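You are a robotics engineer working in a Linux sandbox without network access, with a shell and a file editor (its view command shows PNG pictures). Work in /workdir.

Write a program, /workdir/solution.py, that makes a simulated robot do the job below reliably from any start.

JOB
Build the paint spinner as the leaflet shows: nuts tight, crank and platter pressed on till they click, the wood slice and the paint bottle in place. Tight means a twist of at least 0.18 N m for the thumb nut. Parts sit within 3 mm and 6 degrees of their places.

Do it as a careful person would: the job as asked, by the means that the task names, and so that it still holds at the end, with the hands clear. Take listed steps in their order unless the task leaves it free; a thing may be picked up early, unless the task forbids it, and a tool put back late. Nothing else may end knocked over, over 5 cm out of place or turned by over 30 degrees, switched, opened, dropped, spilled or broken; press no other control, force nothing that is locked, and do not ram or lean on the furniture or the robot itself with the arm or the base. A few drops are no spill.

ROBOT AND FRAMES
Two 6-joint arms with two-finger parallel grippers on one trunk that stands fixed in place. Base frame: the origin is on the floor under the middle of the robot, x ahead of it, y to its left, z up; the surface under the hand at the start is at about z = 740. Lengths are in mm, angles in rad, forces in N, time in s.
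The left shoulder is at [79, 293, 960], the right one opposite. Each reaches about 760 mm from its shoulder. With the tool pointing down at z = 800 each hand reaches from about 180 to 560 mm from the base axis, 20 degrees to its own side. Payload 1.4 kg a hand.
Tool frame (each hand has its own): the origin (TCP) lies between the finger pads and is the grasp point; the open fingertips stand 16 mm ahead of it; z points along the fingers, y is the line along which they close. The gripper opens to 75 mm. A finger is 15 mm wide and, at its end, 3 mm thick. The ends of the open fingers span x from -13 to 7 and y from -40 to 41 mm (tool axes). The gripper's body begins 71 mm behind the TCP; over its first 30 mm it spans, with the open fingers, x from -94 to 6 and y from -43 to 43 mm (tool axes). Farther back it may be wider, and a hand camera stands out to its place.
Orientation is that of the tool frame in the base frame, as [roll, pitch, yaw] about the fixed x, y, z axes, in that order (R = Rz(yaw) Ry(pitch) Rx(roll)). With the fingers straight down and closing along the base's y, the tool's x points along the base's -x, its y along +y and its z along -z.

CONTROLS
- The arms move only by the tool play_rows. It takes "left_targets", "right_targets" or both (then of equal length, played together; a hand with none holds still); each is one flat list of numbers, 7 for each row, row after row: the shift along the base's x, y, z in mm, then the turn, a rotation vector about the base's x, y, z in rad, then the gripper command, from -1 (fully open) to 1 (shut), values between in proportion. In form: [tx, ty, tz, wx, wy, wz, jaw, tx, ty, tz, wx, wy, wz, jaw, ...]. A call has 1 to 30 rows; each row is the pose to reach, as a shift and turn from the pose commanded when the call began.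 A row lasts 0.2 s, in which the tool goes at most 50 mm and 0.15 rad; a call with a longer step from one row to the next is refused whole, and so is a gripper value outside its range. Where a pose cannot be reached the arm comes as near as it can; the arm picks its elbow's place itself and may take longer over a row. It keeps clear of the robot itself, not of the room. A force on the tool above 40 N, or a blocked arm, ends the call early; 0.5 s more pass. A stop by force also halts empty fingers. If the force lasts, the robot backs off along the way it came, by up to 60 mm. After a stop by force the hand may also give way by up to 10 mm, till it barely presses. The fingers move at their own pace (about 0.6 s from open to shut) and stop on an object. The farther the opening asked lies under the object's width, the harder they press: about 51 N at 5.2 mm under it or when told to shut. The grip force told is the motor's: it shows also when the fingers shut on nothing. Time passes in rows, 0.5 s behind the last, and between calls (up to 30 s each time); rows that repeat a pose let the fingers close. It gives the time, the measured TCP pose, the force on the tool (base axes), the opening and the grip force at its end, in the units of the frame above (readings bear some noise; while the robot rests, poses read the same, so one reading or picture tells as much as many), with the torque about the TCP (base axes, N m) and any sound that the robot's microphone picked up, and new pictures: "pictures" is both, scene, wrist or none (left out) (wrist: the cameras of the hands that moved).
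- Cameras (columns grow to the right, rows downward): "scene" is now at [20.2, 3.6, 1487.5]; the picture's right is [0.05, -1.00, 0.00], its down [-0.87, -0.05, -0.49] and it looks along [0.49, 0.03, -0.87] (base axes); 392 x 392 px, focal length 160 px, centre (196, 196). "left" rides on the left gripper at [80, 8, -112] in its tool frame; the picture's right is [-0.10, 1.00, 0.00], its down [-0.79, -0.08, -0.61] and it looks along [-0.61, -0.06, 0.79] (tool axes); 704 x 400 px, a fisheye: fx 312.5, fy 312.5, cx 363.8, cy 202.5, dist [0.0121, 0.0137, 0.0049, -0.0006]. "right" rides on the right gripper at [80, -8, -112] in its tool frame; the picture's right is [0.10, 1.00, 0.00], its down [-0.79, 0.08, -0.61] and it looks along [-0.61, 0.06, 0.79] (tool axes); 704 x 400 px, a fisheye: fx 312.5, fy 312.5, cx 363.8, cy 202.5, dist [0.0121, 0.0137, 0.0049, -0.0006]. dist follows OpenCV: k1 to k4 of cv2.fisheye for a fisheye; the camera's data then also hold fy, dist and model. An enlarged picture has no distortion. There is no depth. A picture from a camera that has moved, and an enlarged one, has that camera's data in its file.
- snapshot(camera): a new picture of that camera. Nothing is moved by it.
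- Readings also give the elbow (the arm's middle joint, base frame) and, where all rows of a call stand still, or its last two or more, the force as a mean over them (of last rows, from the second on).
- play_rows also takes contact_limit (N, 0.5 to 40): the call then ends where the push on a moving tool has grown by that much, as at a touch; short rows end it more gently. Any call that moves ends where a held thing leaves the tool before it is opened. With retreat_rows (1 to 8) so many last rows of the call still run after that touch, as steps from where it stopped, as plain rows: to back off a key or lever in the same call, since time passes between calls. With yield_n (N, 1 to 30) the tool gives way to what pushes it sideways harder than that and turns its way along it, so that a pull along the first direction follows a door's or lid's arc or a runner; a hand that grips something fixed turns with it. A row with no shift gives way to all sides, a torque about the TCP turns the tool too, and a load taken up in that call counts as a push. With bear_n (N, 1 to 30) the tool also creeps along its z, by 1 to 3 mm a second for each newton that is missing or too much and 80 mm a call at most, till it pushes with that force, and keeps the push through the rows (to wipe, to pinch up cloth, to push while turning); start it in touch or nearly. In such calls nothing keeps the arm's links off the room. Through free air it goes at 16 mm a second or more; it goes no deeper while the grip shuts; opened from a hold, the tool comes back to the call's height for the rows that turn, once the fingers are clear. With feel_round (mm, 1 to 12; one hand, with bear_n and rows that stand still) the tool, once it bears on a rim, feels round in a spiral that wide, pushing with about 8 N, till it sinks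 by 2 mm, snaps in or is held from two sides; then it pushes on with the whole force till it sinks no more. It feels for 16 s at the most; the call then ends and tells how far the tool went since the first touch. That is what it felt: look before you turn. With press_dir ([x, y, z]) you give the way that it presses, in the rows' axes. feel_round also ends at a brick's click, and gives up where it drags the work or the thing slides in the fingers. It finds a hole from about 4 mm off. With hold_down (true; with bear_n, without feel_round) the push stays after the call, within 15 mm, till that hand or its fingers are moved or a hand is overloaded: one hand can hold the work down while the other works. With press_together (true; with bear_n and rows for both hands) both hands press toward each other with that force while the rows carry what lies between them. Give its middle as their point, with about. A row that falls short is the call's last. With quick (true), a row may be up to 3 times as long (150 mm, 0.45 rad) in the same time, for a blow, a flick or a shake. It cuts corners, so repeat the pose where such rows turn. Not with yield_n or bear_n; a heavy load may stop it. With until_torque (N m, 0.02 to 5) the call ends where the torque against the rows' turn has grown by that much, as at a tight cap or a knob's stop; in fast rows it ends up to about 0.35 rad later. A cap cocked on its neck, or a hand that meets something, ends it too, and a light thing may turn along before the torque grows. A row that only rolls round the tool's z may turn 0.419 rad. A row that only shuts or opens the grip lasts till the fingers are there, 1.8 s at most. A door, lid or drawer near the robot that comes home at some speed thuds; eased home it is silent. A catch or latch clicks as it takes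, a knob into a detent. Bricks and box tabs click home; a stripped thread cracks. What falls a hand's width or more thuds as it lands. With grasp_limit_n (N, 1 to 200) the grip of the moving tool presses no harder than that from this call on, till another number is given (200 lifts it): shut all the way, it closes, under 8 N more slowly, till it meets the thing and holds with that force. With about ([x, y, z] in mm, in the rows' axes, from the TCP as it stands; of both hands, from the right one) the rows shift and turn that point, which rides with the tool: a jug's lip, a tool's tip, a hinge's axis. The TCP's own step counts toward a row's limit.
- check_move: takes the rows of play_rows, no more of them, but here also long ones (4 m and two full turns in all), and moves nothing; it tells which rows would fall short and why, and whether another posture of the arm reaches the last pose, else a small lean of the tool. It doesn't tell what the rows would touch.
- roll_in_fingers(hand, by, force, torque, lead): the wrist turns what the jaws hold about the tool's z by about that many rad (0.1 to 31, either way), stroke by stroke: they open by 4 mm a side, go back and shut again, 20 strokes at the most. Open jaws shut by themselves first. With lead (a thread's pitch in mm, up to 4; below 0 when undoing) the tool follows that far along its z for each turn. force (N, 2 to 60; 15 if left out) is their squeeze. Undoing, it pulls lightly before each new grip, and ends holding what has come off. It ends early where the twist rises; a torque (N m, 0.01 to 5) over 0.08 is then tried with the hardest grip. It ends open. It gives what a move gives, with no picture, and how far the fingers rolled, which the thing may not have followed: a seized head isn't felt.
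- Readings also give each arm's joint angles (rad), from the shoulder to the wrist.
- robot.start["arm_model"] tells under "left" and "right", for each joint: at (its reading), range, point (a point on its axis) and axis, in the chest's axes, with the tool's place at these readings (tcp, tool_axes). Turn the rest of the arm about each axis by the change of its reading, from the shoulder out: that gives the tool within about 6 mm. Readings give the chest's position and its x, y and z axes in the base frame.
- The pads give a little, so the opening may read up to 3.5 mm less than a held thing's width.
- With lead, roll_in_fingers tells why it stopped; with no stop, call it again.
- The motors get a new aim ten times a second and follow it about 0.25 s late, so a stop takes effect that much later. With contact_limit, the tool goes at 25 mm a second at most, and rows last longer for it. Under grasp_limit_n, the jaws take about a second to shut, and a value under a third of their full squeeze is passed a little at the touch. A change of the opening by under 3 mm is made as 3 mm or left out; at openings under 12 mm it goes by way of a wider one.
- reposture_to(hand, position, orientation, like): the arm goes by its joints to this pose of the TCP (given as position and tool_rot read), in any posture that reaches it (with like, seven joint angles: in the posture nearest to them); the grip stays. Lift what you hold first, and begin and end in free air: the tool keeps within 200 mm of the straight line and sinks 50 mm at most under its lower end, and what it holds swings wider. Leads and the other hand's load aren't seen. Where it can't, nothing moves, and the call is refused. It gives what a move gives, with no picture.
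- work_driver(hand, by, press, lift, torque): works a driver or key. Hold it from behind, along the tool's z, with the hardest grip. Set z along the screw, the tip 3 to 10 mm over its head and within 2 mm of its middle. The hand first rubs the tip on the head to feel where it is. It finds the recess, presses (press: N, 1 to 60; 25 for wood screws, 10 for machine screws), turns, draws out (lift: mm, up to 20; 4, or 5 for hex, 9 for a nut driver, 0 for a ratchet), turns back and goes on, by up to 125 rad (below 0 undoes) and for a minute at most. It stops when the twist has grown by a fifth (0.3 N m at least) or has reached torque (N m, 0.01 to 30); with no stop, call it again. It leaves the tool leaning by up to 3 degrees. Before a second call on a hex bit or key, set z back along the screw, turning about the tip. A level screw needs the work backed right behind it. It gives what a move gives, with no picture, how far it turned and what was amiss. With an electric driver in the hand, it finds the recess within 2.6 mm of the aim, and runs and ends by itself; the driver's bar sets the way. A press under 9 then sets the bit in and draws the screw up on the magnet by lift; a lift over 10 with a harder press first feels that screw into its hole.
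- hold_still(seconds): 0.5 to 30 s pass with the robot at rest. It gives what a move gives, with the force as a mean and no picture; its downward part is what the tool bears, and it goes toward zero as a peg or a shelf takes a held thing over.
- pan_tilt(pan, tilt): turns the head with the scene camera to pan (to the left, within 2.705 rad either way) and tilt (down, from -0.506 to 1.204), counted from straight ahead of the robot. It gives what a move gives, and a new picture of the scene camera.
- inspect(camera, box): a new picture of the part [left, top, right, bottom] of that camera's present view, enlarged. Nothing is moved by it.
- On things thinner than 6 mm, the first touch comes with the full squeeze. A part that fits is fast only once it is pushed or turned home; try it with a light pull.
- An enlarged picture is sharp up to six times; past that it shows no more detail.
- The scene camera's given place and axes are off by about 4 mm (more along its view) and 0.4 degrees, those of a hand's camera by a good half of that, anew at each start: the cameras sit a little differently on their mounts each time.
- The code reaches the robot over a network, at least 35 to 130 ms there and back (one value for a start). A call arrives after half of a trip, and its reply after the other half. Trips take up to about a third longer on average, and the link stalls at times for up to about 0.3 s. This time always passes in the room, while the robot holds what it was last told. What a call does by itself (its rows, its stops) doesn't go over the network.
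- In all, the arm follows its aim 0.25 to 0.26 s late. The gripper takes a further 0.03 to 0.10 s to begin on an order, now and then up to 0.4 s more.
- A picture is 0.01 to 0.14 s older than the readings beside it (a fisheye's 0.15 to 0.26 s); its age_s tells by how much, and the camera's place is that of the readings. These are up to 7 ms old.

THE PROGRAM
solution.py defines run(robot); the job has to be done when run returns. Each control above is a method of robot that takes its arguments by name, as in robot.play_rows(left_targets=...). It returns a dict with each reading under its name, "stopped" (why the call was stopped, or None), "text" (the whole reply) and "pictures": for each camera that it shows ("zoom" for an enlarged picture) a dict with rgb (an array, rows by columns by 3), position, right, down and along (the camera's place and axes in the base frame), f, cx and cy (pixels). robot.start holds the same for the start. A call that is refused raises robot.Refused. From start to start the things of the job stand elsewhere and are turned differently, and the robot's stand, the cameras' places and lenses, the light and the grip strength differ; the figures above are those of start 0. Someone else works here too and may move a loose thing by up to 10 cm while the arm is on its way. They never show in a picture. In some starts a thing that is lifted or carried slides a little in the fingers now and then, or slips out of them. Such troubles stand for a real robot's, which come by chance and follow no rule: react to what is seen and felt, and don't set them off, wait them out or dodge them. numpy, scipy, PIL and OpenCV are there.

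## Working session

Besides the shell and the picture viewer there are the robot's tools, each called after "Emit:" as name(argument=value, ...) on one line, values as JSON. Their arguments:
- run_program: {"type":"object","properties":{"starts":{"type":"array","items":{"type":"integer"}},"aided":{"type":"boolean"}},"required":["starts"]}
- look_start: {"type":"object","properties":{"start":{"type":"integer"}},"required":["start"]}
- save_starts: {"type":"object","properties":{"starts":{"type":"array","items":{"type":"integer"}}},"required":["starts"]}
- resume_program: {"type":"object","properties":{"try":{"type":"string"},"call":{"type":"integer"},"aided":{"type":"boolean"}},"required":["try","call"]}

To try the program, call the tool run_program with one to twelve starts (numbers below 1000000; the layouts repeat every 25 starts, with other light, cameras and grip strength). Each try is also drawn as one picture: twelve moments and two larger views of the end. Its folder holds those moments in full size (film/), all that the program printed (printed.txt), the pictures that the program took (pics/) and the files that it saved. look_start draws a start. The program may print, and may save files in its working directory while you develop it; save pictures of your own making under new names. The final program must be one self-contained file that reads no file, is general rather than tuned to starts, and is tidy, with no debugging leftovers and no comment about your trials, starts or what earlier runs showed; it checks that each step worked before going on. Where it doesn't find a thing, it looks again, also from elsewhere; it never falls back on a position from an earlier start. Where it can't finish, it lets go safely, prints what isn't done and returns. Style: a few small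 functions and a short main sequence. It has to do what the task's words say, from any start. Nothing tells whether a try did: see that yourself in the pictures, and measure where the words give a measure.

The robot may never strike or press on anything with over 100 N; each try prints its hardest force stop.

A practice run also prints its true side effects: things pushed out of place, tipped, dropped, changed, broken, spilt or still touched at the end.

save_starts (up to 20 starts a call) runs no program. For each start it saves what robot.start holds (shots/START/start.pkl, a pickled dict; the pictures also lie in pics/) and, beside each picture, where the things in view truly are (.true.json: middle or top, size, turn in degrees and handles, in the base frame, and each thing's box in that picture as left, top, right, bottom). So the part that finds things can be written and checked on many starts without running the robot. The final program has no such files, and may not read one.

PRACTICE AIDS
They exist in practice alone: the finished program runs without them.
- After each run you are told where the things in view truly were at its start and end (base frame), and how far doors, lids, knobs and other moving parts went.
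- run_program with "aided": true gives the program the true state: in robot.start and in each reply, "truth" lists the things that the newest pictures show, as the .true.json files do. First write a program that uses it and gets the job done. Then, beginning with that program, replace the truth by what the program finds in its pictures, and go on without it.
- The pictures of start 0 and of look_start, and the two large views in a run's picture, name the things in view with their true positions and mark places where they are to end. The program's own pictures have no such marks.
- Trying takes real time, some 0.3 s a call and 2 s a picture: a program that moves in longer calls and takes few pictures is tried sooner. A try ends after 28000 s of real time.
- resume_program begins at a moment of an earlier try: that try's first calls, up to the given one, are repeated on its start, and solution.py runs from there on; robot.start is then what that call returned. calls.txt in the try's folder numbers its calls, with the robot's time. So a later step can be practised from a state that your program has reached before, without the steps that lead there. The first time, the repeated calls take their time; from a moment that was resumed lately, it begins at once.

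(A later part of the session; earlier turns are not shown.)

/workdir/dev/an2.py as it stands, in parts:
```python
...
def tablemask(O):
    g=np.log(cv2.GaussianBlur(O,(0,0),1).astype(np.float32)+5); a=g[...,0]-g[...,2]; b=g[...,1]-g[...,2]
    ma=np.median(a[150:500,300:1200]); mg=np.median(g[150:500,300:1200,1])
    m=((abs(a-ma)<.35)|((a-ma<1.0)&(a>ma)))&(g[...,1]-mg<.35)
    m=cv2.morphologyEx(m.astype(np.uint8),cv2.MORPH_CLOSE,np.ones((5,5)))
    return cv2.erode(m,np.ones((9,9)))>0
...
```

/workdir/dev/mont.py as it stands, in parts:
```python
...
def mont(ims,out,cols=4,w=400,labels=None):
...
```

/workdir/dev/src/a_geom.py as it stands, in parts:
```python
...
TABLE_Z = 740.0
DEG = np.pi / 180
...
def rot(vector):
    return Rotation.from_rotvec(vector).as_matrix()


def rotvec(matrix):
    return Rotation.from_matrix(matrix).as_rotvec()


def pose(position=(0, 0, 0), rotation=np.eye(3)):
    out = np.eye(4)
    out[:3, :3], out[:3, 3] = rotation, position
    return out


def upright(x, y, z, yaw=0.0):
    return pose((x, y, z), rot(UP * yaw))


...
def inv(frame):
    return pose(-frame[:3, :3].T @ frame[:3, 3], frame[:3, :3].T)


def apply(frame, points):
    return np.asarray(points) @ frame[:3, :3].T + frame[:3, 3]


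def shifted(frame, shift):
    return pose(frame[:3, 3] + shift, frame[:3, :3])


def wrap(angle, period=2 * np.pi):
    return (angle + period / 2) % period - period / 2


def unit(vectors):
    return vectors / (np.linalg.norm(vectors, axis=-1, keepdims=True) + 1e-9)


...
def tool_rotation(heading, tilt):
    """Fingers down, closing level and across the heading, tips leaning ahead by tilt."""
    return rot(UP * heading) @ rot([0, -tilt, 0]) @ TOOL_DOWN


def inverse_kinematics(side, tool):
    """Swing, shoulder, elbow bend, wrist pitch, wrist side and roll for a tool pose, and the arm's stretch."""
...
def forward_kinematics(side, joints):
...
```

```bash
cd /workdir; cat > dev/src/b_view.py <<'E'


# ---------------------------------------------------------------- pictures

class View:
    """A picture with its lens and the camera's pose in the world."""

    def __init__(self, picture):
        self.rgb = np.ascontiguousarray(picture["rgb"])
        self.focal, self.centre = picture["f"], np.array([picture["cx"], picture["cy"]])
        self.dist = picture.get("dist")
        u, _, v = np.linalg.svd(np.array([picture["right"], picture["down"], picture["along"]], float).T)
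        self.frame = pose(picture["position"], u @ v)
        self.free = np.ones(self.rgb.shape[:2], np.uint8)

    def pixels(self, local):
        """Pixels of points given in the camera's axes; points behind it land far outside."""
        if self.dist is None:
            return self.centre + self.focal * local[..., :2] / np.maximum(local[..., 2:], 1e-3)
        radius = np.linalg.norm(local[..., :2], axis=-1, keepdims=True) + 1e-9
        angle = np.arctan2(radius, local[..., 2:])
        bent = angle * np.polyval([*self.dist[::-1], 1], angle ** 2)
        return self.centre + self.focal * local[..., :2] * np.where(angle < 1.12, bent, 9) / radius

    def project(self, points):
        return self.pixels(apply(inv(self.frame), points))

    def sample(self, image, pixels):
        return cv2.remap(image, np.clip(pixels, -9, 9999).astype(np.float32), None, cv2.INTER_LINEAR)

    def sees(self, pixels):
        return self.sample(self.free * 255, pixels.reshape(-1, 1, 2) if pixels.ndim == 2 else pixels).reshape(
            pixels.shape[:-1]) == 255

    def hide(self, points, margin=2):
        """Mark the convex outline of these world points as not to be used."""
        local = apply(inv(self.frame), points)
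        pixels = self.pixels(local[local[:, 2] > 5])
        pixels = pixels[np.abs(pixels).max(axis=1) < 2500]
        if len(pixels) > 2:
            hull = cv2.convexHull(np.round(pixels).astype(np.int32))
            cv2.fillConvexPoly(self.free, hull, 0)
            cv2.polylines(self.free, [hull], True, 0, 2 * margin)


def blur(image, sigma, valid=None):
    if valid is None:
        return cv2.GaussianBlur(image, (0, 0), sigma)
    weight = valid.astype(np.float32)
    return blur(image * weight[..., None], sigma) / (blur(weight, sigma)[..., None] + 1e-4)


def grain(rgb, valid):
    """Fine brightness and colour pattern of a surface, free of shading and exposure."""
    logs = np.log(rgb.astype(np.float32) + 10)
    logs = np.dstack([logs[..., 1], 2 * (logs[..., 0] - logs[..., 2])])
    return np.tanh((blur(logs, 0.9, valid) - blur(logs, 6, valid)) * 10) * valid[..., None]


def robust_step(jacobian, residual, scale, prior, offset):
    """Gauss-Newton step with Cauchy weights; prior holds the standard deviation of each unknown."""
    step = np.zeros(len(prior))
    for width in (4, 2, 1, 1, 1):
        miss = (residual - jacobian @ step).reshape(len(residual), -1)
        weight = 1 / (1 + (miss ** 2).sum(axis=1) / (width * scale) ** 2)
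        rows = (jacobian.T * np.sqrt(weight) / scale).T.reshape(-1, len(prior))
        wanted = (residual.T * np.sqrt(weight) / scale).T.ravel()
        normal = rows.T @ rows + np.diag(1 / prior ** 2)
        step = np.linalg.solve(normal, rows.T @ wanted - offset / prior ** 2)
    return step, weight, np.linalg.inv(normal)


def nudged(frame, step, pivot):
    """The frame after a small shift and a turn about the pivot."""
    return pose(pivot + step[:3], rot(step[3:])) @ pose(-pivot) @ frame


def motion_jacobian(points, pivot):
    """How points move with the six numbers that nudged() takes."""
    turn = np.cross(np.eye(3), (points - pivot)[:, None, :]).transpose(0, 2, 1)
    return np.concatenate([np.broadcast_to(np.eye(3), turn.shape), turn], axis=2)


class TableMap:
    """The table top seen from straight above, one pixel a millimetre. Its wood grain tells where a hand camera is."""

    ORIGIN, SHAPE, HALF = np.array([100, -760]), (800, 1520), 14

    def __init__(self, views):
        rows, columns = np.indices(self.SHAPE, np.float32)
        self.grid = np.dstack([rows + self.ORIGIN[0], columns + self.ORIGIN[1], 0 * rows + TABLE_Z]).astype(np.float32)
        self.eye = views[0].frame[:3, 3]
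        self.rgb, self.seen = np.zeros(self.grid.shape, np.float32), np.zeros(self.SHAPE, bool)
        for view in views:
            self.paste(view)
        self.grain = self.usable = None

    def paste(self, view):
        pixels = view.project(self.grid)
        rgb, inside = view.sample(view.rgb, pixels).astype(np.float32), view.sees(pixels)
        shared = inside & self.seen
        if shared.sum() > 200:
            rgb *= np.median((self.rgb[shared] + 1) / (rgb[shared] + 1), axis=0)
        new = inside & ~self.seen
        self.rgb[new], self.seen[new] = rgb[new], True

    def cell(self, points):
        return np.clip(np.round(np.asarray(points)[..., :2] - self.ORIGIN).astype(int), 0, np.array(self.SHAPE) - 1)

    def learn_grain(self, bare):
        self.usable, self.grain = bare, grain(self.rgb, bare)

    def matches(self, view, reach):
        """Patches of the picture found again on the map: their places, shifts and how sharply these are fixed."""
        eye, half = view.frame[:3, 3], self.HALF
        span = min(420.0, 3.5 * (eye[2] - TABLE_Z))
        edge = half + reach
        low = np.maximum(self.cell(eye - span), edge)
        high = np.minimum(self.cell(eye + span), np.array(self.SHAPE) - edge - 1)
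        area = np.s_[low[0]:high[0], low[1]:high[1]]
        grid = self.grid[area]
        pixels = view.project(grid)
        valid = view.sees(pixels) & (np.linalg.norm(grid[..., :2] - eye[:2], axis=2) < span)
        flat = grain(view.sample(blur(view.rgb, max(0.3, 0.4 * view.focal / (1.5 * (eye[2] - TABLE_Z)))), pixels), valid)
        whole = cv2.blur((valid & self.usable[area]).astype(np.float32), (2 * half + 1,) * 2, borderType=cv2.BORDER_CONSTANT)
        stride = max(8, int(np.sqrt((whole > 0.9).sum() / (150 if reach > 6 else 350))))
        found = []
        for i, j in np.argwhere(whole[half:-half:stride, half:-half:stride] > 0.9) * stride + half:
            row, column = low + (i, j)
            score = cv2.matchTemplate(self.grain[row - edge:row + edge + 1, column - edge:column + edge + 1],
                                      flat[i - half:i + half + 1, j - half:j + half + 1], cv2.TM_CCORR_NORMED)
            a, b = np.unravel_index(score.argmax(), score.shape)
            if score[a, b] < 0.6 or min(a, b) == 0 or max(a, b) == 2 * reach:
                continue
            s = score[a - 1:a + 2, b - 1:b + 2].astype(float)
            cross = (s[0, 2] + s[2, 0] - s[0, 0] - s[2, 2]) / 4
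            curve = np.array([[2 * s[1, 1] - s[0, 1] - s[2, 1], cross], [cross, 2 * s[1, 1] - s[1, 0] - s[1, 2]]])
            if np.linalg.eigvalsh(curve)[0] > 0.002:
                fine = np.linalg.solve(curve, [(s[2, 1] - s[0, 1]) / 2, (s[1, 2] - s[1, 0]) / 2]).clip(-1, 1)
                sharp = np.linalg.cholesky(curve / (1.02 - s[1, 1]) / 2).T
                found.append((grid[i, j], np.array([a, b]) - reach + fine, sharp))
        return [np.array(column, float) for column in zip(*found)]

    def locate(self, view, reach):
        """Correct the view's pose; returns the covariance of the fix about the camera, or None."""
        start, offset = view.frame, np.zeros(6)
        prior = np.array([3, 3, 3, 0.02, 0.02, 0.02]) * reach / 6
        for window in [w for w in (30, 12, 5) if w <= reach] + [2]:
            found = self.matches(view, window)
            if not found or len(found[0]) < 12:
                break
            places, shifts, sharp = found
            if window > 5:
                _, agree = cv2.findHomography(places[:, :2], places[:, :2] + shifts, cv2.RANSAC, 2.0)
                if agree is None or agree.sum() < 12:
                    break
                places, shifts, sharp = (column[agree.ravel() > 0] for column in found)
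            eye = view.frame[:3, 3]
            rays = places - eye
            onto_table = np.concatenate([np.broadcast_to(np.eye(2), (len(rays), 2, 2)),
                                         -(rays[:, :2] / rays[:, 2:])[..., None]], axis=2)
            step, weight, spread = robust_step(sharp @ onto_table @ motion_jacobian(places, eye),
                                               (sharp @ shifts[..., None])[..., 0], 0.1 * window + 0.1, prior, offset)
            view.frame, offset = nudged(view.frame, step, eye), offset + step
            if window == 2 and (weight > 0.5).sum() >= 12:
                self.quality = (weight > 0.5).sum(), len(weight)
                return spread
        view.frame = start
        return None
E
cat > /tmp/t.py <<'E'
import sys,pickle,time
exec(open('dev/src/a_geom.py').read()); exec(open('dev/src/b_view.py').read())
sys.path.insert(0,'dev'); from an2 import tablemask
np.set_printoptions(precision=2,suppress=True,linewidth=170)
L=pickle.load(open(sys.argv[1]+'/log.pkl','rb'))
t=time.time(); M=TableMap([View(e['r']['pictures']['zoom']) for e in L if e['tag']=='tile']); print(time.time()-t)
bare=tablemask(M.rgb.clip(0,255).astype(np.uint8))&M.seen; bare[330:500,620:940]=False
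M.learn_grain(bare); cv2.imwrite('pics/a.png',(M.grain[::-1,::-1,0]*100+128))
n=0
for e in L:
    if e['tag']=='view_left':
        n+=1
        if n>32: break
        v=View(e['r']['pictures']['zoom']); T0=v.frame; t=time.time()
        g=blur(v.rgb,3).astype(float); v.free=cv2.erode(cv2.morphologyEx((g[...,0]-g[...,2]>0.22*g[...,0]).astype(np.uint8),cv2.MORPH_CLOSE,np.ones((9,9))),np.ones((9,9)))
        s=M.locate(v,30); tp=np.array(e['last']['left_position']); D=v.frame@inv(T0)
        print(tp.round(),apply(D,tp)-tp,rotvec(D[:3,:3])/DEG,s is not None and (M.quality,np.sqrt(np.diag(s))*[1,1,1,57,57,57]),'%.2f'%(time.time()-t))
E
python3 /tmp/t.py runs/006_start4
```

```text
1.5257518291473389
[434. 344. 892.] [-11.08   4.46   3.17] [ 0.74 -2.63  2.02] ((np.int64(289), 321), array([0.09, 0.13, 0.1 , 0.02, 0.02, 0.01])) 1.13
[572. 449. 897.] [-11.92   0.7    4.3 ] [ 0.45 -2.2   1.77] ((np.int64(313), 320), array([0.1 , 0.27, 0.25, 0.03, 0.04, 0.03])) 1.15
[450. 324. 851.] [-11.45   4.34   3.34] [ 0.65 -2.49  2.03] ((np.int64(239), 260), array([0.1 , 0.14, 0.1 , 0.02, 0.02, 0.02])) 1.03
[607. 481. 886.] [-14.19  -0.68   6.64] [-0.24 -2.39  1.66] ((np.int64(283), 294), array([0.1 , 0.38, 0.27, 0.04, 0.04, 0.05])) 1.12
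[505. 273. 864.] [-8.89  1.47  3.42] [ 0.68 -2.9   2.01] ((np.int64(287), 310), array([0.08, 0.15, 0.15, 0.02, 0.02, 0.02])) 1.23
[411. 393. 888.] [-11.2    4.65   3.33] [ 1.06 -2.25  1.82] ((np.int64(253), 259), array([0.08, 0.17, 0.15, 0.02, 0.02, 0.02])) 1.04
[486. 234. 856.] [-11.51   3.03   4.12] [ 0.14 -2.55  2.02] ((np.int64(276), 292), array([0.09, 0.19, 0.16, 0.03, 0.03, 0.03])) 1.37
[415. 346. 852.] [-11.14   2.16   3.95] [ 0.64 -2.48  1.81] ((np.int64(228), 246), array([0.06, 0.17, 0.15, 0.02, 0.02, 0.02])) 1.40
[486. 317. 900.] [-8.35  3.07  2.87] [ 1.04 -2.85  2.03] ((np.int64(269), 308), array([0.1 , 0.17, 0.14, 0.03, 0.02, 0.02])) 1.56
[472. 383. 898.] [-9.03  2.48  2.95] [ 1.12 -2.54  1.83] ((np.int64(306), 333), array([0.08, 0.18, 0.14, 0.03, 0.02, 0.02])) 1.56
[593. 175. 903.] [-14.62   1.69   6.73] [-0.89 -2.19  2.2 ] ((np.int64(317), 326), array([0.11, 0.31, 0.29, 0.03, 0.04, 0.03])) 1.59
[428. 309. 860.] [-8.6   1.45  3.71] [ 0.87 -2.91  1.81] ((np.int64(283), 314), array([0.07, 0.14, 0.13, 0.02, 0.02, 0.02])) 1.48
[368. 334. 886.] [-11.14   5.65   3.94] [ 0.72 -2.49  2.06] ((np.int64(242), 261), array([0.08, 0.17, 0.15, 0.03, 0.02, 0.02])) 1.36
[450. 220. 881.] [-8.59  1.38  3.28] [ 0.45 -3.05  2.09] ((np.int64(257), 272), array([0.1 , 0.14, 0.13, 0.02, 0.02, 0.02])) 1.49
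[534. 262. 894.] [-11.92  -0.25   2.93] [ 0.43 -2.6   1.86] ((np.int64(295), 302), array([0.09, 0.22, 0.21, 0.03, 0.03, 0.02])) 1.58
[445. 419. 887.] [-9.92  4.    2.33] [ 1.21 -2.28  1.83] ((np.int64(287), 312), array([0.08, 0.17, 0.14, 0.02, 0.02, 0.02])) 1.45
[609. 298. 870.] [-5.92  2.01 15.58] [-0.06 -4.47  2.2 ] ((np.int64(290), 296), array([0.1 , 0.3 , 0.25, 0.04, 0.04, 0.04])) 1.50
[375. 392. 866.] [-11.7    5.1    3.63] [ 1.   -2.21  1.79] ((np.int64(270), 285), array([0.07, 0.16, 0.14, 0.02, 0.02, 0.02])) 1.34
[614. 250. 880.] [-14.53   1.39   6.44] [-0.59 -2.26  2.17] ((np.int64(342), 348), array([0.09, 0.31, 0.24, 0.04, 0.04, 0.04])) 1.63
[578. 434. 905.] [-12.36   1.47   5.74] [ 0.15 -2.31  1.87] ((np.int64(283), 290), array([0.1 , 0.29, 0.28, 0.04, 0.04, 0.03])) 1.46
[552. 221. 862.] [-12.42   0.94   4.7 ] [-0.1  -2.56  2.08] ((np.int64(296), 313), array([0.07, 0.21, 0.23, 0.02, 0.03, 0.03])) 1.52
[513. 239. 858.] [-11.56  -0.44   3.13] [ 0.31 -2.68  1.8 ] ((np.int64(306), 319), array([0.07, 0.21, 0.19, 0.03, 0.03, 0.03])) 1.49
[504. 443. 862.] [-10.63   2.92   2.33] [ 1.22 -2.24  1.82] ((np.int64(300), 317), array([0.07, 0.17, 0.16, 0.03, 0.02, 0.02])) 1.41
[494. 212. 863.] [-11.75   2.4    3.58] [ 0.2  -2.51  2.01] ((np.int64(283), 291), array([0.09, 0.17, 0.14, 0.03, 0.02, 0.02])) 1.58
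[481. 150. 863.] [-11.37   0.34   3.59] [-0.23 -2.72  2.08] ((np.int64(265), 274), array([0.07, 0.23, 0.22, 0.03, 0.03, 0.03])) 1.50
[484. 150. 864.] [-11.29   0.18   3.81] [-0.22 -2.73  2.07] ((np.int64(255), 268), array([0.08, 0.24, 0.23, 0.03, 0.03, 0.03])) 1.48
[486. 149. 863.] [-11.77   0.15   3.66] [-0.21 -2.72  2.06] ((np.int64(259), 267), array([0.08, 0.24, 0.24, 0.03, 0.03, 0.03])) 1.54
[488. 149. 864.] [-11.75  -0.58   3.67] [-0.22 -2.73  2.01] ((np.int64(264), 271), array([0.08, 0.24, 0.24, 0.03, 0.04, 0.03])) 1.56
[490. 148. 863.] [-12.11  -0.99   3.57] [-0.22 -2.72  1.94] ((np.int64(255), 262), array([0.08, 0.22, 0.24, 0.03, 0.03, 0.03])) 1.55
[492. 148. 863.] [-12.15  -1.33   3.35] [-0.24 -2.75  1.89] ((np.int64(261), 267), array([0.08, 0.23, 0.25, 0.03, 0.04, 0.03])) 1.49
[491. 148. 863.] [-11.81  -0.82   3.27] [-0.21 -2.73  1.97] ((np.int64(319), 334), array([0.07, 0.22, 0.24, 0.03, 0.03, 0.03])) 1.64
[488. 149. 860.] [-11.74  -0.98   3.41] [-0.18 -2.7   1.96] ((np.int64(261), 271), array([0.08, 0.23, 0.23, 0.03, 0.03, 0.03])) 1.47[ WARN:0@2.365] global loadsave.cpp:1063 imwrite_ Unsupported depth image for selected encoder is fallbacked to CV_8U.
```

```bash
cd /workdir; cat > dev/src/e_arm.py <<'E'


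# ---------------------------------------------------------------- arms

class Arm:
    """One arm. Its readings are off by a few degrees, so every move goes through a correction learnt from pictures."""

    FRICTION_LAG = np.array([3, 13, 9, 5, 4, 5]) * 1e-3

    def __init__(self, rig, side):
        self.rig, self.side, self.jaw = rig, side, -1.0
        self.aim = self.reading()
        self.mount = inv(self.aim) @ View(rig.robot.start["pictures"][side]).frame
        self.slip, self.twist, self.reach = np.zeros(3), np.zeros(3), 30

    def told(self, name):
        return self.rig.state[f"{self.side}_{name}"]

    def reading(self):
        return pose(self.told("position"), Rotation.from_euler("xyz", self.told("tool_rot")).as_matrix())

    def wrist_angles(self, frame, swing):
        return Rotation.from_matrix(rot(-UP * swing) @ frame[:3, :3] @ TOOL_DOWN).as_euler("YXZ")

    def corrected(self, frame, sign):
        """The true pose for a reading (sign 1), or the reading for a true pose (sign -1)."""
        swing = inverse_kinematics(self.side, frame)[0][0]
        wrist = Rotation.from_euler("YXZ", self.wrist_angles(frame, swing) + sign * self.twist).as_matrix()
        return pose(frame[:3, 3] + sign * self.slip, rot(UP * swing) @ wrist @ TOOL_DOWN)

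    def tool(self):
        return self.corrected(self.reading(), 1)

    def learn(self, camera):
        """Take over the correction that a located picture gives."""
        true, read = camera @ inv(self.mount), self.reading()
        swing = inverse_kinematics(self.side, read)[0][0]
        self.slip = true[:3, 3] - read[:3, 3]
        self.twist = wrap(self.wrist_angles(true, swing) - self.wrist_angles(read, swing))

    def joints(self, frame):
        return inverse_kinematics(self.side, frame)[0]

    def aim_for(self, target, start=None):
        """The command that brings the tool to a true pose: each joint is asked past it by its friction lag."""
        now = self.joints(self.reading() if start is None else self.corrected(start, -1))
        wanted = self.joints(self.corrected(target, -1))
        lag = self.joints(self.aim) - self.joints(self.reading()) if start is None else np.zeros(6)
        way = np.sign(wanted - now)
        ahead = way * np.clip(way * lag, self.FRICTION_LAG, 2 * self.FRICTION_LAG)
        blend = np.clip(np.abs(wanted - now) / 2e-3, 0, 1)
        return forward_kinematics(self.side, wanted + blend * ahead + (1 - blend) * lag)

    def play(self, aims, **options):
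        """Play commanded poses, one a row."""
        for first in range(0, len(aims), 30):
            rows = [[*(aim[:3, 3] - self.aim[:3, 3]), *rotvec(aim[:3, :3] @ self.aim[:3, :3].T), self.jaw]
                    for aim in aims[first:first + 30]]
            reply = self.rig.call("play_rows", **{f"{self.side}_targets": np.ravel(rows).tolist()}, **options)
            self.aim = aims[first + len(rows) - 1]
            if reply["stopped"]:
                self.aim = self.reading()
                break
        return reply

    def path(self, aims, step, turn=0.12):
        """Rows through the commanded poses; far stretches run through joint space."""
        rows, last = [], self.aim
        for aim in aims:
            shift, swing = aim[:3, 3] - last[:3, 3], rotvec(aim[:3, :3] @ last[:3, :3].T)
            a, b = self.joints(last), self.joints(aim)
            far = np.linalg.norm(shift[:2]) > 40 or np.abs(b - a)[5] > 0.8
            count = max(1, int(np.ceil(max(np.linalg.norm(shift) / step, np.linalg.norm(swing) / turn))))
            while True:
                parts = np.arange(1, count + 1) / count
                if far:
                    leg = [forward_kinematics(self.side, a + (b - a) * part) for part in parts]
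                    for row, part in zip(leg, parts):
                        row[2, 3] = min(max(row[2, 3], last[2, 3] + part * shift[2]), row[2, 3] + 30)
                else:
                    leg = [pose(last[:3, 3] + shift * part, rot(swing * part) @ last[:3, :3]) for part in parts]
                moves = [inv(p) @ q for p, q in zip([last] + leg, leg)]
                if all(np.linalg.norm(m[:3, 3]) < 48 and np.linalg.norm(rotvec(m[:3, :3])) < 0.145 for m in moves):
                    break
                count += 1
            rows, last = rows + leg, aim
        return rows

    def move(self, *targets, step=30, rest=1, **options):
        """Go through true poses of the tool."""
        aims = [self.corrected(target, -1) for target in targets[:-1]]
        aims.append(self.aim_for(targets[-1], targets[-2] if aims else None))
        return self.play(self.path(aims, step) + aims[-1:] * rest, **options)

    def set_jaw(self, width, rows=2, **options):
        self.jaw = float(np.clip(1 - width / 37.5, -1, 1))
        return self.play([self.aim] * rows, **options)

    def above(self, target, height):
        """The target raised to a height, and drawn in toward the shoulder as far as the reach asks."""
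        out = shifted(target, UP * max(0.0, height - target[2, 3]))
        inward = unit((SHOULDER[self.side] - out[:3, 3]) * [1, 1, 0])
        while inverse_kinematics(self.side, self.corrected(out, -1))[1] > 505:
            out = shifted(out, 4 * inward)
        return out

    def travel(self, target, height=TABLE_Z + 150, **options):
        here = self.tool()
        return self.move(self.above(here, height), self.above(target, height), target, step=40, **options)

    def view(self, reply, name):
        view = View(reply["pictures"][name])
        view.frame = self.tool() @ self.mount
        return view

    def wide(self):
        return self.view(self.rig.call("snapshot", camera=self.side), self.side)

    def zoom(self, box):
        return self.view(self.rig.call("inspect", camera=self.side, box=[float(v) for v in box]), "zoom")
E
cat > dev/devlog.py <<'E'


# ==== development only
import pickle as _pickle, time as _time, traceback as _tb
np.set_printoptions(precision=2, suppress=True, linewidth=170)
NOTES = []


class _Logged:
    def __init__(self, robot):
        self._robot, self.start, self.Refused = robot, robot.start, robot.Refused
        self.log = [("start", {}, self._strip(robot.start), 0)]

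    def _strip(self, r):
        r = dict(r)
        r["pictures"] = {k: {a: b for a, b in p.items() if a != "rgb"} for k, p in r.get("pictures", {}).items()}
        return r

    def __getattr__(self, name):
        def call(**k):
            try:
                r = getattr(self._robot, name)(**k)
            except self.Refused as e:
                self.log.append((name, k, {"refused": str(e)}, _time.time()))
                raise
            self.log.append((name, k, self._strip(r), _time.time()))
            return r
        return call


_run = run


def run(robot):
    global LOGGED
    LOGGED = _Logged(robot)
    t = _time.time()
    try:
        _run(LOGGED)
    except Exception:
        print(_tb.format_exc())
    finally:
        _pickle.dump((LOGGED.log, NOTES), open("log.pkl", "wb"))
        print("real time %.0f, cpu %.0f" % (_time.time() - t, _time.process_time()))
E
cat > dev/replay.py <<'E'
import pickle, glob, numpy as np, cv2
class Refused(Exception): pass
class Fake:
    Refused=Refused
    def __init__(s,run):
        s.run=run; s.log,s.notes=pickle.load(open(run+'/log.pkl','rb')); s.i=0; s.start=s.reply(0)
    def reply(s,i):
        r=dict(s.log[i][2]); pics={}
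        for c,p in r.get('pictures',{}).items():
            f=glob.glob(f'{s.run}/pics/{i:03d}_{c}.png')
            if i==0 and False: pass
            pics[c]=dict(p,rgb=cv2.imread(f[0])[...,::-1].copy())
        r['pictures']=pics; return r
    def __getattr__(s,name):
        def call(**k):
            s.i+=1
            if s.i>=len(s.log): raise SystemExit('end of log')
            if s.log[s.i][0]!=name: raise SystemExit(f'diverged at {s.i}: {name} vs {s.log[s.i][0]}')
            if 'refused' in s.log[s.i][2]: raise Refused(s.log[s.i][2]['refused'])
            return s.reply(s.i)
        return call
E
cat > dev/exp2.py <<'E'

class Rig:
    def __init__(self, robot):
        self.robot, self.state = robot, robot.start
        self.arms = {s: Arm(self, s) for s in SHOULDER}
    def call(self, name, **k):
        r = getattr(self.robot, name)(**k)
        if "left_position" in r: self.state = r
        if r.get("stopped"): print("STOP", name, r["stopped"])
        return r
    def park(self, a):
        s = 1 if a.side == "left" else -1
        a.travel(pose((200, 560*s, 1000), tool_rotation(0.9*s, 0)))
    def tiles(self):
        whole = View(self.call("pan_tilt", pan=0.0, tilt=1.0)["pictures"]["scene"])
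        v0 = whole.project([800, 0, 740])[1]; v1 = whole.project([190, 0, 740])[1]
        out = []
        for v in np.arange(v0, v1-10, 62):
            for u in np.arange(whole.project([400,640,740])[0], whole.project([400,-640,740])[0]-10, 62):
                out.append(View(self.call("inspect", camera="scene", box=[u, v, u+70, v+70])["pictures"]["zoom"]))
        return out
def tablemask(O):
    g=np.log(cv2.GaussianBlur(O,(0,0),1).astype(np.float32)+5); a=g[...,0]-g[...,2]
    ma=np.median(a[200:550,300:1200]); mg=np.median(g[200:550,300:1200,1])
    m=((abs(a-ma)<.35)|((a-ma<1.0)&(a>ma)))&(g[...,1]-mg<.35)
    m=cv2.morphologyEx(m.astype(np.uint8),cv2.MORPH_CLOSE,np.ones((5,5)))
    return cv2.erode(m,np.ones((9,9)))>0
def setup(robot):
    rig = Rig(robot)
    for a in rig.arms.values(): rig.park(a)
    M = TableMap(rig.tiles()); bare = tablemask(M.rgb) & M.seen
    for t in robot.start["truth"]:
        d = M.grid[..., :2] - np.array(t["centre"][:2]) - [10, 0]; c, s = np.cos(t["yaw"]*DEG), np.sin(t["yaw"]*DEG)
        bare &= ~((abs(d @ [c, s]) < t["size"][0]/2+12) & (abs(d @ [-s, c]) < t["size"][1]/2+18))
    M.learn_grain(bare); rig.map = M
    return rig
def fix(rig, a):
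    v = a.wide()
    g = blur(v.rgb, 2).astype(float); v.free = cv2.erode(cv2.morphologyEx((g[...,0]-g[...,2]>0.2*g[...,0]).astype(np.uint8),cv2.MORPH_CLOSE,np.ones((7,7))),np.ones((5,5)))
    s = rig.map.locate(v, a.reach)
    if s is None: s = rig.map.locate(v, 30)
    if s is None: print("no fix"); return v
    a.learn(v.frame); a.reach = 12
    NOTES.append(("fix", len(LOGGED.log)-1, a.side, v.frame, rig.map.quality))
    return v
E
cat dev/src/{a_geom,b_view,e_arm}.py dev/exp2.py - dev/devlog.py > solution.py <<'E'
def run(robot):
    rig = setup(robot)
    T = {}
    for t in robot.start["truth"]: T.setdefault(t["name"], t)
    b = T["spinner base"]; B = upright(*b["centre"][:2], 740, b["yaw"]*DEG)
    c = T["gear cover"]; C = upright(*c["centre"][:2], 740, c["yaw"]*DEG)
    spots = {"left": [(n, T[n]["centre"]) for n in ["thick washer", "spacer sleeve", "small gear", "large gear"]] + [("pin", apply(B, [x, 15, 35])) for x in (-122, -60, 10)] + [("cover", apply(C, [x, 0, 6])) for x in (-110, -40)] + [("medium", T["medium gear"]["centre"])],
             "right": [(n, T[n]["centre"]) for n in ["crank", "thumb nut", "paint dropper bottle", "splash guard", "bare wood slice"]] + [("platter", [480, -220, 750])] + [("pin", apply(B, [x, y, 25])) for x, y in ((122, 15), (112, -40), (50, 15))] + [("cover", apply(C, [x, 0, 6])) for x in (110, 40)]}
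    for side, a in rig.arms.items():
        for name, p in spots[side]:
            p = np.array(p, float); d = p - SHOULDER[side]; az = np.arctan2(d[1], d[0]); r = np.hypot(*d[:2])
            for dh, tilt in [(0.6, 0), (-0.2, 25*DEG)]:
                tilt = max(tilt, (r-490)/4*DEG) ; dh = dh if r < 500 else dh/3
                R = tool_rotation(az+dh, tilt); 
                # part on the ray 20 degrees before the fingertips
                ray = R @ unit(np.array([-0.25, 0, 1.0]))
                cam = p - ray * (215 if tilt < 0.2 else 170)
                goal = pose(cam - R @ [80, 0, -112], R)
                goal = a.above(goal, 835)
                a.travel(goal, height=870) ; v = fix(rig, a)
                u = v.project(p); h = 55 if name in ("large gear", "splash guard", "paint dropper bottle", "pin", "cover") else 36
                if name in ("large gear", "splash guard"): h = 95
                z = a.zoom([u[0]-h, u[1]-h, u[0]+h, u[1]+h]); NOTES.append(("zoom", len(LOGGED.log)-1, name, z.frame, p))
                print(side, name, a.tool()[:3,3]-goal[:3,3], a.slip, a.twist/DEG, rig.map.quality, u)
        rig.park(a)
    a = rig.arms["left"]
    for width in (75, 0):
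      for roll in (0, 1.57):
        a.jaw = 1 - width/37.5
        a.travel(pose((520, 150, 1230), tool_rotation(-0.3, 2.0) @ rot([0, 0, roll])))
        w = View(rig.call("pan_tilt", pan=0.3, tilt=0.6)["pictures"]["scene"])
        u = w.project(apply(a.tool(), [0, 0, -60]))
        rig.call("inspect", camera="scene", box=[u[0]-55, u[1]-55, u[0]+55, u[1]+55]); NOTES.append(("grip", len(LOGGED.log)-1, a.tool()))
        u = w.project(apply(a.tool(), [0, 0, -10]))
        rig.call("inspect", camera="scene", box=[u[0]-22, u[1]-22, u[0]+22, u[1]+22]); NOTES.append(("grip", len(LOGGED.log)-1, a.tool()))
E
```

```text
(no output)
```

Emit:
run_program(starts=[4], aided=true)

```text
start 4: the program ran to its end; ended at 44 s after 37 calls; force stops 0; side effects: none; picture: runs/007_start4/film.png
truly, at the start (base frame, mm): spinner base middle [505.0, -15.0, 770.0], turned -94.0 degrees; thick washer middle [438.0, 371.0, 744.0], turned 143.0 degrees; large gear middle [605.0, 290.0, 759.0], turned 82.0 degrees; thick washer middle [547.0, 440.0, 744.0], turned 110.0 degrees; medium gear middle [669.0, -8.0, 750.0], turned 152.0 degrees; thick washer middle [305.0, 80.0, 744.0], turned 132.0 degrees; small gear middle [319.0, 339.0, 759.0], turned -68.0 degrees; spacer sleeve middle [460.0, 287.0, 751.0], turned 118.0 degrees; spacer sleeve middle [516.0, 340.0, 751.0], turned -46.0 degrees; gear cover middle [377.0, 13.0, 746.0], turned -89.0 degrees; splash guard middle [633.0, -368.0, 757.0], turned -86.0 degrees; bare wood slice middle [648.0, -153.0, 748.0], turned 130.0 degrees; paint dropper bottle middle [456.0, -296.0, 779.0], turned -104.0 degrees; thumb nut middle [483.0, -437.0, 746.0], turned 101.0 degrees; thumb nut middle [417.0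, -421.0, 746.0], turned -124.0 degrees; crank middle [344.0, -215.0, 759.0], turned 67.0 degrees
truly, at the end (base frame, mm): spinner base middle [505.0, -15.0, 770.0], turned -94.0 degrees; large gear middle [605.0, 290.0, 759.0], turned 82.0 degrees; thick washer middle [547.0, 440.0, 744.0], turned 110.0 degrees; medium gear middle [669.0, -8.0, 750.0], turned 152.0 degrees; small gear middle [319.0, 339.0, 759.0], turned -68.0 degrees; spacer sleeve middle [516.0, 340.0, 751.0], turned -46.0 degrees; gear cover middle [377.0, 13.0, 746.0], turned -89.0 degrees; splash guard middle [633.0, -368.0, 757.0], turned -86.0 degrees; bare wood slice middle [648.0, -153.0, 748.0], turned 130.0 degrees; paint dropper bottle middle [456.0, -296.0, 779.0], turned -104.0 degrees; thumb nut middle [483.0, -437.0, 746.0], turned 101.0 degrees; thumb nut middle [417.0, -421.0, 746.0], turned -124.0 degrees; crank middle [344.0, -215.0, 759.0], turned 67.0 degrees; platter middle [482.0, -224.0, 750.0], turned -80.0 degrees; leaflet middle [836.0, -70.0, 873.0], turned -87.0 degrees
left thick washer [-8.87  3.26  1.3 ] [-9.38  4.66  2.58] [-2.7   0.61  1.82] (np.int64(211), 260) [350.08  71.86]
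left thick washer [-6.57  1.1   3.16] [-13.51   4.52   6.36] [-2.6   0.74  2.18] (np.int64(263), 272) [354.77  51.26]
left spacer sleeve [ 1.06 -0.76 -6.44] [-9.65  3.11  2.14] [-2.79  0.78  1.95] (np.int64(233), 279) [360.99  74.51]
left spacer sleeve [-3.5   2.17  3.68] [-13.27   4.23   6.38] [-2.62  0.91  2.17] (np.int64(250), 284) [354.35  53.8 ]
left small gear [ 4.29 -2.96 -5.2 ] [-9.01  3.52  2.98] [-2.8   0.73  1.64] (np.int64(228), 246) [367.87  71.57]
left small gear [-5.14  1.47  0.52] [-12.99   5.22   6.42] [-2.8   0.73  2.24] (np.int64(257), 274) [355.29  66.35]
left large gear [-0.12 -2.09 -2.13] [-12.17   2.13   5.47] [-2.75  0.72  1.99] (np.int64(245), 259) [351.8 155.3]
Traceback (most recent call last):
  File "solution.py", line 501, in run
    _run(LOGGED)
    ~~~~^^^^^^^^
  File "solution.py", line 450, in run
    z = a.zoom([u[0]-h, u[1]-h, u[0]+h, u[1]+h]); NOTES.append(("zoom", len(LOGGED.log)-1, name, z.frame, p))
  File "solution.py", line 382, in zoom
    return self.view(self.rig.call("inspect", camera=self.side, box=[float(v) for v in box]), "zoom")
                     ~~~~~~~~~~~~~^^^^^^^^^^^^^^^^^^^^^^^^^^^^^^^^^^^^^^^^^^^^^^^^^^^^^^^^^^
  File "solution.py", line 389, in call
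    r = getattr(self.robot, name)(**k)
  File "solution.py", line 484, in call
    r = getattr(self._robot, name)(**k)
Refused: -11.029241832137146 is not a number from 0 to 400

real time 67, cpu 13
```

```bash
cd /workdir; sed -i 's/z = a.zoom(\[u\[0\]-h, u\[1\]-h, u\[0\]+h, u\[1\]+h\])/u[1] = max(u[1], h); z = a.zoom([u[0]-h, u[1]-h, u[0]+h, u[1]+h])/; s/rig.call("inspect", camera="scene", box=\[u\[0\]-55/u = u.clip(56, 335); rig.call("inspect", camera="scene", box=[u[0]-55/' solution.py; grep -n "u\[1\] = max\|u.clip" solution.py
```

```text
450:                u[1] = max(u[1], h); z = a.zoom([u[0]-h, u[1]-h, u[0]+h, u[1]+h]); NOTES.append(("zoom", len(LOGGED.log)-1, name, z.frame, p))
460:        u = u.clip(56, 335); rig.call("inspect", camera="scene", box=[u[0]-55, u[1]-55, u[0]+55, u[1]+55]); NOTES.append(("grip", len(LOGGED.log)-1, a.tool()))
```

Emit:
run_program(starts=[4], aided=true)

```text
start 4: the program ran to its end; ended at 220 s after 157 calls; force stops 0; side effects: none; picture: runs/008_start4/film.png
truly, at the start (base frame, mm): spinner base middle [505.0, -15.0, 770.0], turned -94.0 degrees; thick washer middle [438.0, 371.0, 744.0], turned 143.0 degrees; large gear middle [605.0, 290.0, 759.0], turned 82.0 degrees; thick washer middle [547.0, 440.0, 744.0], turned 110.0 degrees; medium gear middle [669.0, -8.0, 750.0], turned 152.0 degrees; thick washer middle [305.0, 80.0, 744.0], turned 132.0 degrees; small gear middle [319.0, 339.0, 759.0], turned -68.0 degrees; spacer sleeve middle [460.0, 287.0, 751.0], turned 118.0 degrees; spacer sleeve middle [516.0, 340.0, 751.0], turned -46.0 degrees; gear cover middle [377.0, 13.0, 746.0], turned -89.0 degrees; splash guard middle [633.0, -368.0, 757.0], turned -86.0 degrees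; bare wood slice middle [648.0, -153.0, 748.0], turned 130.0 degrees; paint dropper bottle middle [456.0, -296.0, 779.0], turned -104.0 degrees; thumb nut middle [483.0, -437.0, 746.0], turned 101.0 degrees; thumb nut middle [417.0, -421.0, 746.0], turned -124.0 degrees; crank middle [344.0, -215.0, 759.0], turned 67.0 degrees
truly, at the end (base frame, mm): spinner base middle [505.0, -15.0, 770.0], turned -94.0 degrees; medium gear middle [669.0, -8.0, 750.0], turned 152.0 degrees; thick washer middle [305.0, 80.0, 744.0], turned 132.0 degrees; small gear middle [319.0, 339.0, 759.0], turned -68.0 degrees; gear cover middle [377.0, 13.0, 746.0], turned -89.0 degrees; splash guard middle [633.0, -368.0, 757.0], turned -86.0 degrees; bare wood slice middle [648.0, -153.0, 748.0], turned 130.0 degrees; paint dropper bottle middle [456.0, -296.0, 779.0], turned -104.0 degrees; thumb nut middle [483.0, -437.0, 746.0], turned 101.0 degrees; thumb nut middle [417.0, -421.0, 746.0], turned -124.0 degrees; crank middle [344.0, -215.0, 759.0], turned 67.0 degrees; platter middle [482.0, -224.0, 750.0], turned -80.0 degrees
 [-7.57 -0.74  2.04] [-6.36  0.62  3.32] [ 2.62 -0.98  1.53] (np.int64(185), 209) [356.87  84.96]
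right crank [-5.61  2.5  -7.1 ] [-8.39  3.26 -2.  ] [ 2.64 -0.64  1.69] (np.int64(231), 268) [364.34  74.32]
right thumb nut [-4.62 10.71 -1.86] [-9.3  13.48 -0.18] [ 2.99 -0.4   1.56] (np.int64(238), 291) [348.59  75.41]
right thumb nut [ 1.75  5.33 -3.2 ] [-8.42 16.66 -4.  ] [ 3.2  -0.26  1.47] (np.int64(211), 277) [361.71  49.81]
right paint dropper bottle [ -0.24 -11.81   7.7 ] [-9.01  6.05  0.88] [ 2.77 -0.64  1.35] (np.int64(204), 241) [382.88  79.32]
right paint dropper bottle [-2.24  5.82 -2.54] [-10.    10.01  -1.89] [ 3.01 -0.36  1.55] (np.int64(233), 274) [359.92  79.22]
right splash guard [-3.37  3.58 -3.55] [-12.1   13.96  -4.05] [ 3.37 -0.43  1.49] (np.int64(275), 310) [348.19 109.87]
right splash guard [ 3.24  1.31 -1.9 ] [-12.49  14.48  -6.  ] [ 3.3  -0.38  1.42] (np.int64(264), 306) [367.32  95.  ]
right bare wood slice [ -0.22 -13.24   1.6 ] [-12.67   4.12  -5.1 ] [ 3.24 -0.85  1.34] (np.int64(240), 256) [379.69  81.86]
right bare wood slice [ 0.51 -2.68 -3.35] [-12.08   3.08  -5.15] [ 3.14 -0.81  1.26] (np.int64(254), 265) [374.37  80.63]
right platter [ -1.76  -4.92 -10.4 ] [-8.92  3.33  0.88] [ 2.81 -0.84  1.52] (np.int64(254), 272) [368.16  86.83]
right platter [-2.97  5.05 -1.58] [-10.2    6.9   -1.78] [ 3.02 -0.54  1.57] (np.int64(244), 268) [361.92  55.29]
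right pin [ 4.31 -8.28  0.22] [-8.88  0.08  0.8 ] [ 2.81 -0.98  1.35] (np.int64(204), 214) [353.44 112.02]
right pin [-2.38  6.2  -4.06] [-9.5   4.5  -2.16] [ 2.95 -0.79  1.6 ] (np.int64(209), 228) [358.46  71.56]
right pin [ 2.77 -8.4   6.44] [-7.4  -1.04  1.32] [ 2.95 -1.16  1.34] (np.int64(184), 194) [378.06  78.85]
right pin [-2.75  5.35 -3.42] [-8.69  2.87 -2.22] [ 2.88 -0.8   1.71] (np.int64(218), 245) [359.56  70.56]
right pin [-0.65 -6.61 -0.23] [-8.3  -1.21 -0.15] [ 3.01 -1.14  1.37] (np.int64(222), 234) [357.18 134.11]
right pin [-2.17  3.72 -4.32] [-9.17  1.56 -3.02] [ 3.08 -1.03  1.63] (np.int64(211), 230) [362.93  70.83]
right cover [ 3.49 -7.78  0.78] [-4.84 -3.05  2.36] [ 2.81 -1.16  1.44] (np.int64(169), 177) [376.21  80.9 ]
right cover [-5.05  2.37 -6.17] [-6.81 -1.03 -2.07] [ 2.75 -0.94  1.75] (np.int64(159), 173) [364.64  57.32]
right cover [ 5.32 -6.89  1.79] [-3.19 -5.27  2.27] [ 3.05 -1.38  1.44] (np.int64(127), 130) [377.35  81.66]
right cover [-4.59  2.34 -4.75] [-5.45 -3.03 -2.45] [ 2.92 -1.09  1.87] (np.int64(181), 188) [364.04  55.  ]
real time 355, cpu 58
```

```bash
cd /workdir; cat > /tmp/t.py <<'E'
import sys,pickle
sys.path.insert(0,'dev'); from mont import mont
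log,notes=pickle.load(open('runs/008_start4/log.pkl','rb'))
z=[n for n in notes if n[0]=='zoom']; f=lambda n:'runs/008_start4/pics/%03d_zoom.png'%n[1]
mont([f(n) for n in z[:20]],'pics/a.png',5,380,[n[1] for n in z[:20]]); mont([f(n) for n in z[20:]],'pics/b.png',6,330,[n[1] for n in z[20:]])
g=[n for n in notes if n[0]=='grip']; mont([f(n) for n in g],'pics/c.png',4,392,[n[1] for n in g])
E
python3 /tmp/t.py
```

```text
Traceback (most recent call last):
  File "/tmp/t.py", line 5, in <module>
    mont([f(n) for n in z[:20]],'pics/a.png',5,380,[n[1] for n in z[:20]]); mont([f(n) for n in z[20:]],'pics/b.png',6,330,[n[1] for n in z[20:]])
    ~~~~^^^^^^^^^^^^^^^^^^^^^^^^^^^^^^^^^^^^^^^^^^^^^^^^^^^^^^^^^^^^^^^^^^
  File "/workdir/dev/mont.py", line 4, in mont
    ims=[Image.open(i) if isinstance(i,str) else Image.fromarray(i) for i in ims]
         ~~~~~~~~~~^^^
FileNotFoundError: [Errno 2] No such file or directory: 'runs/008_start4/pics/016_zoom.png'
```

View /workdir/pics/a.png

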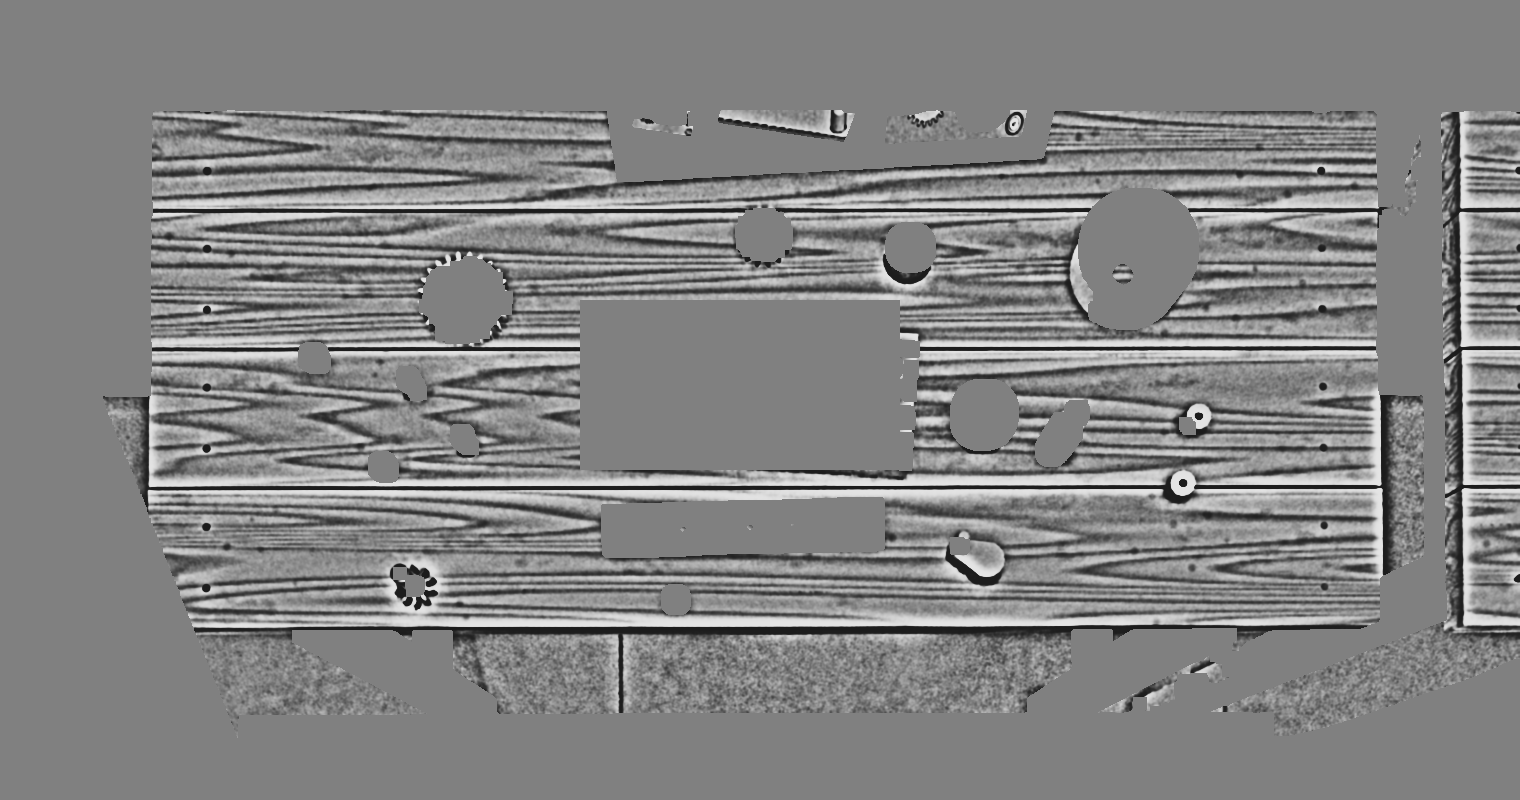

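View /workdir/pics/b.png

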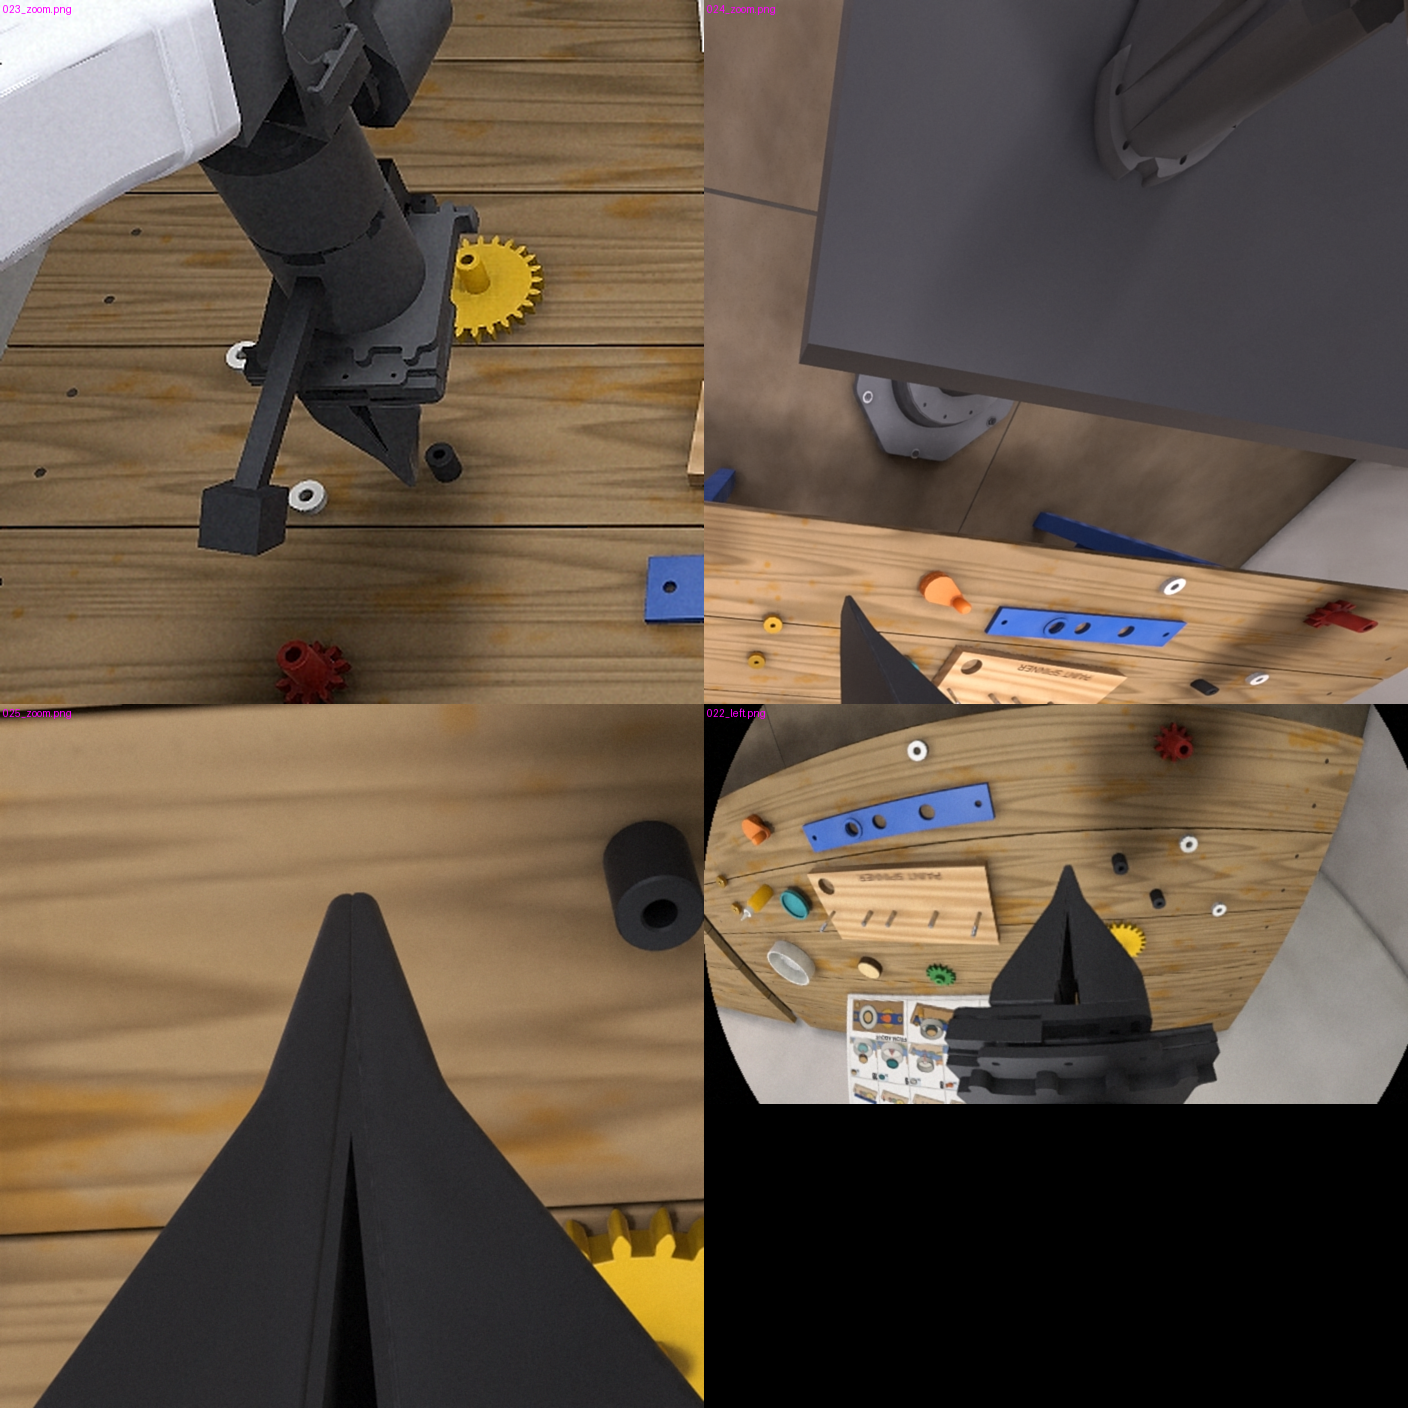

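View /workdir/pics/c.png

```text
The path /workdir/pics/c.png does not exist. Please provide a valid path.
```

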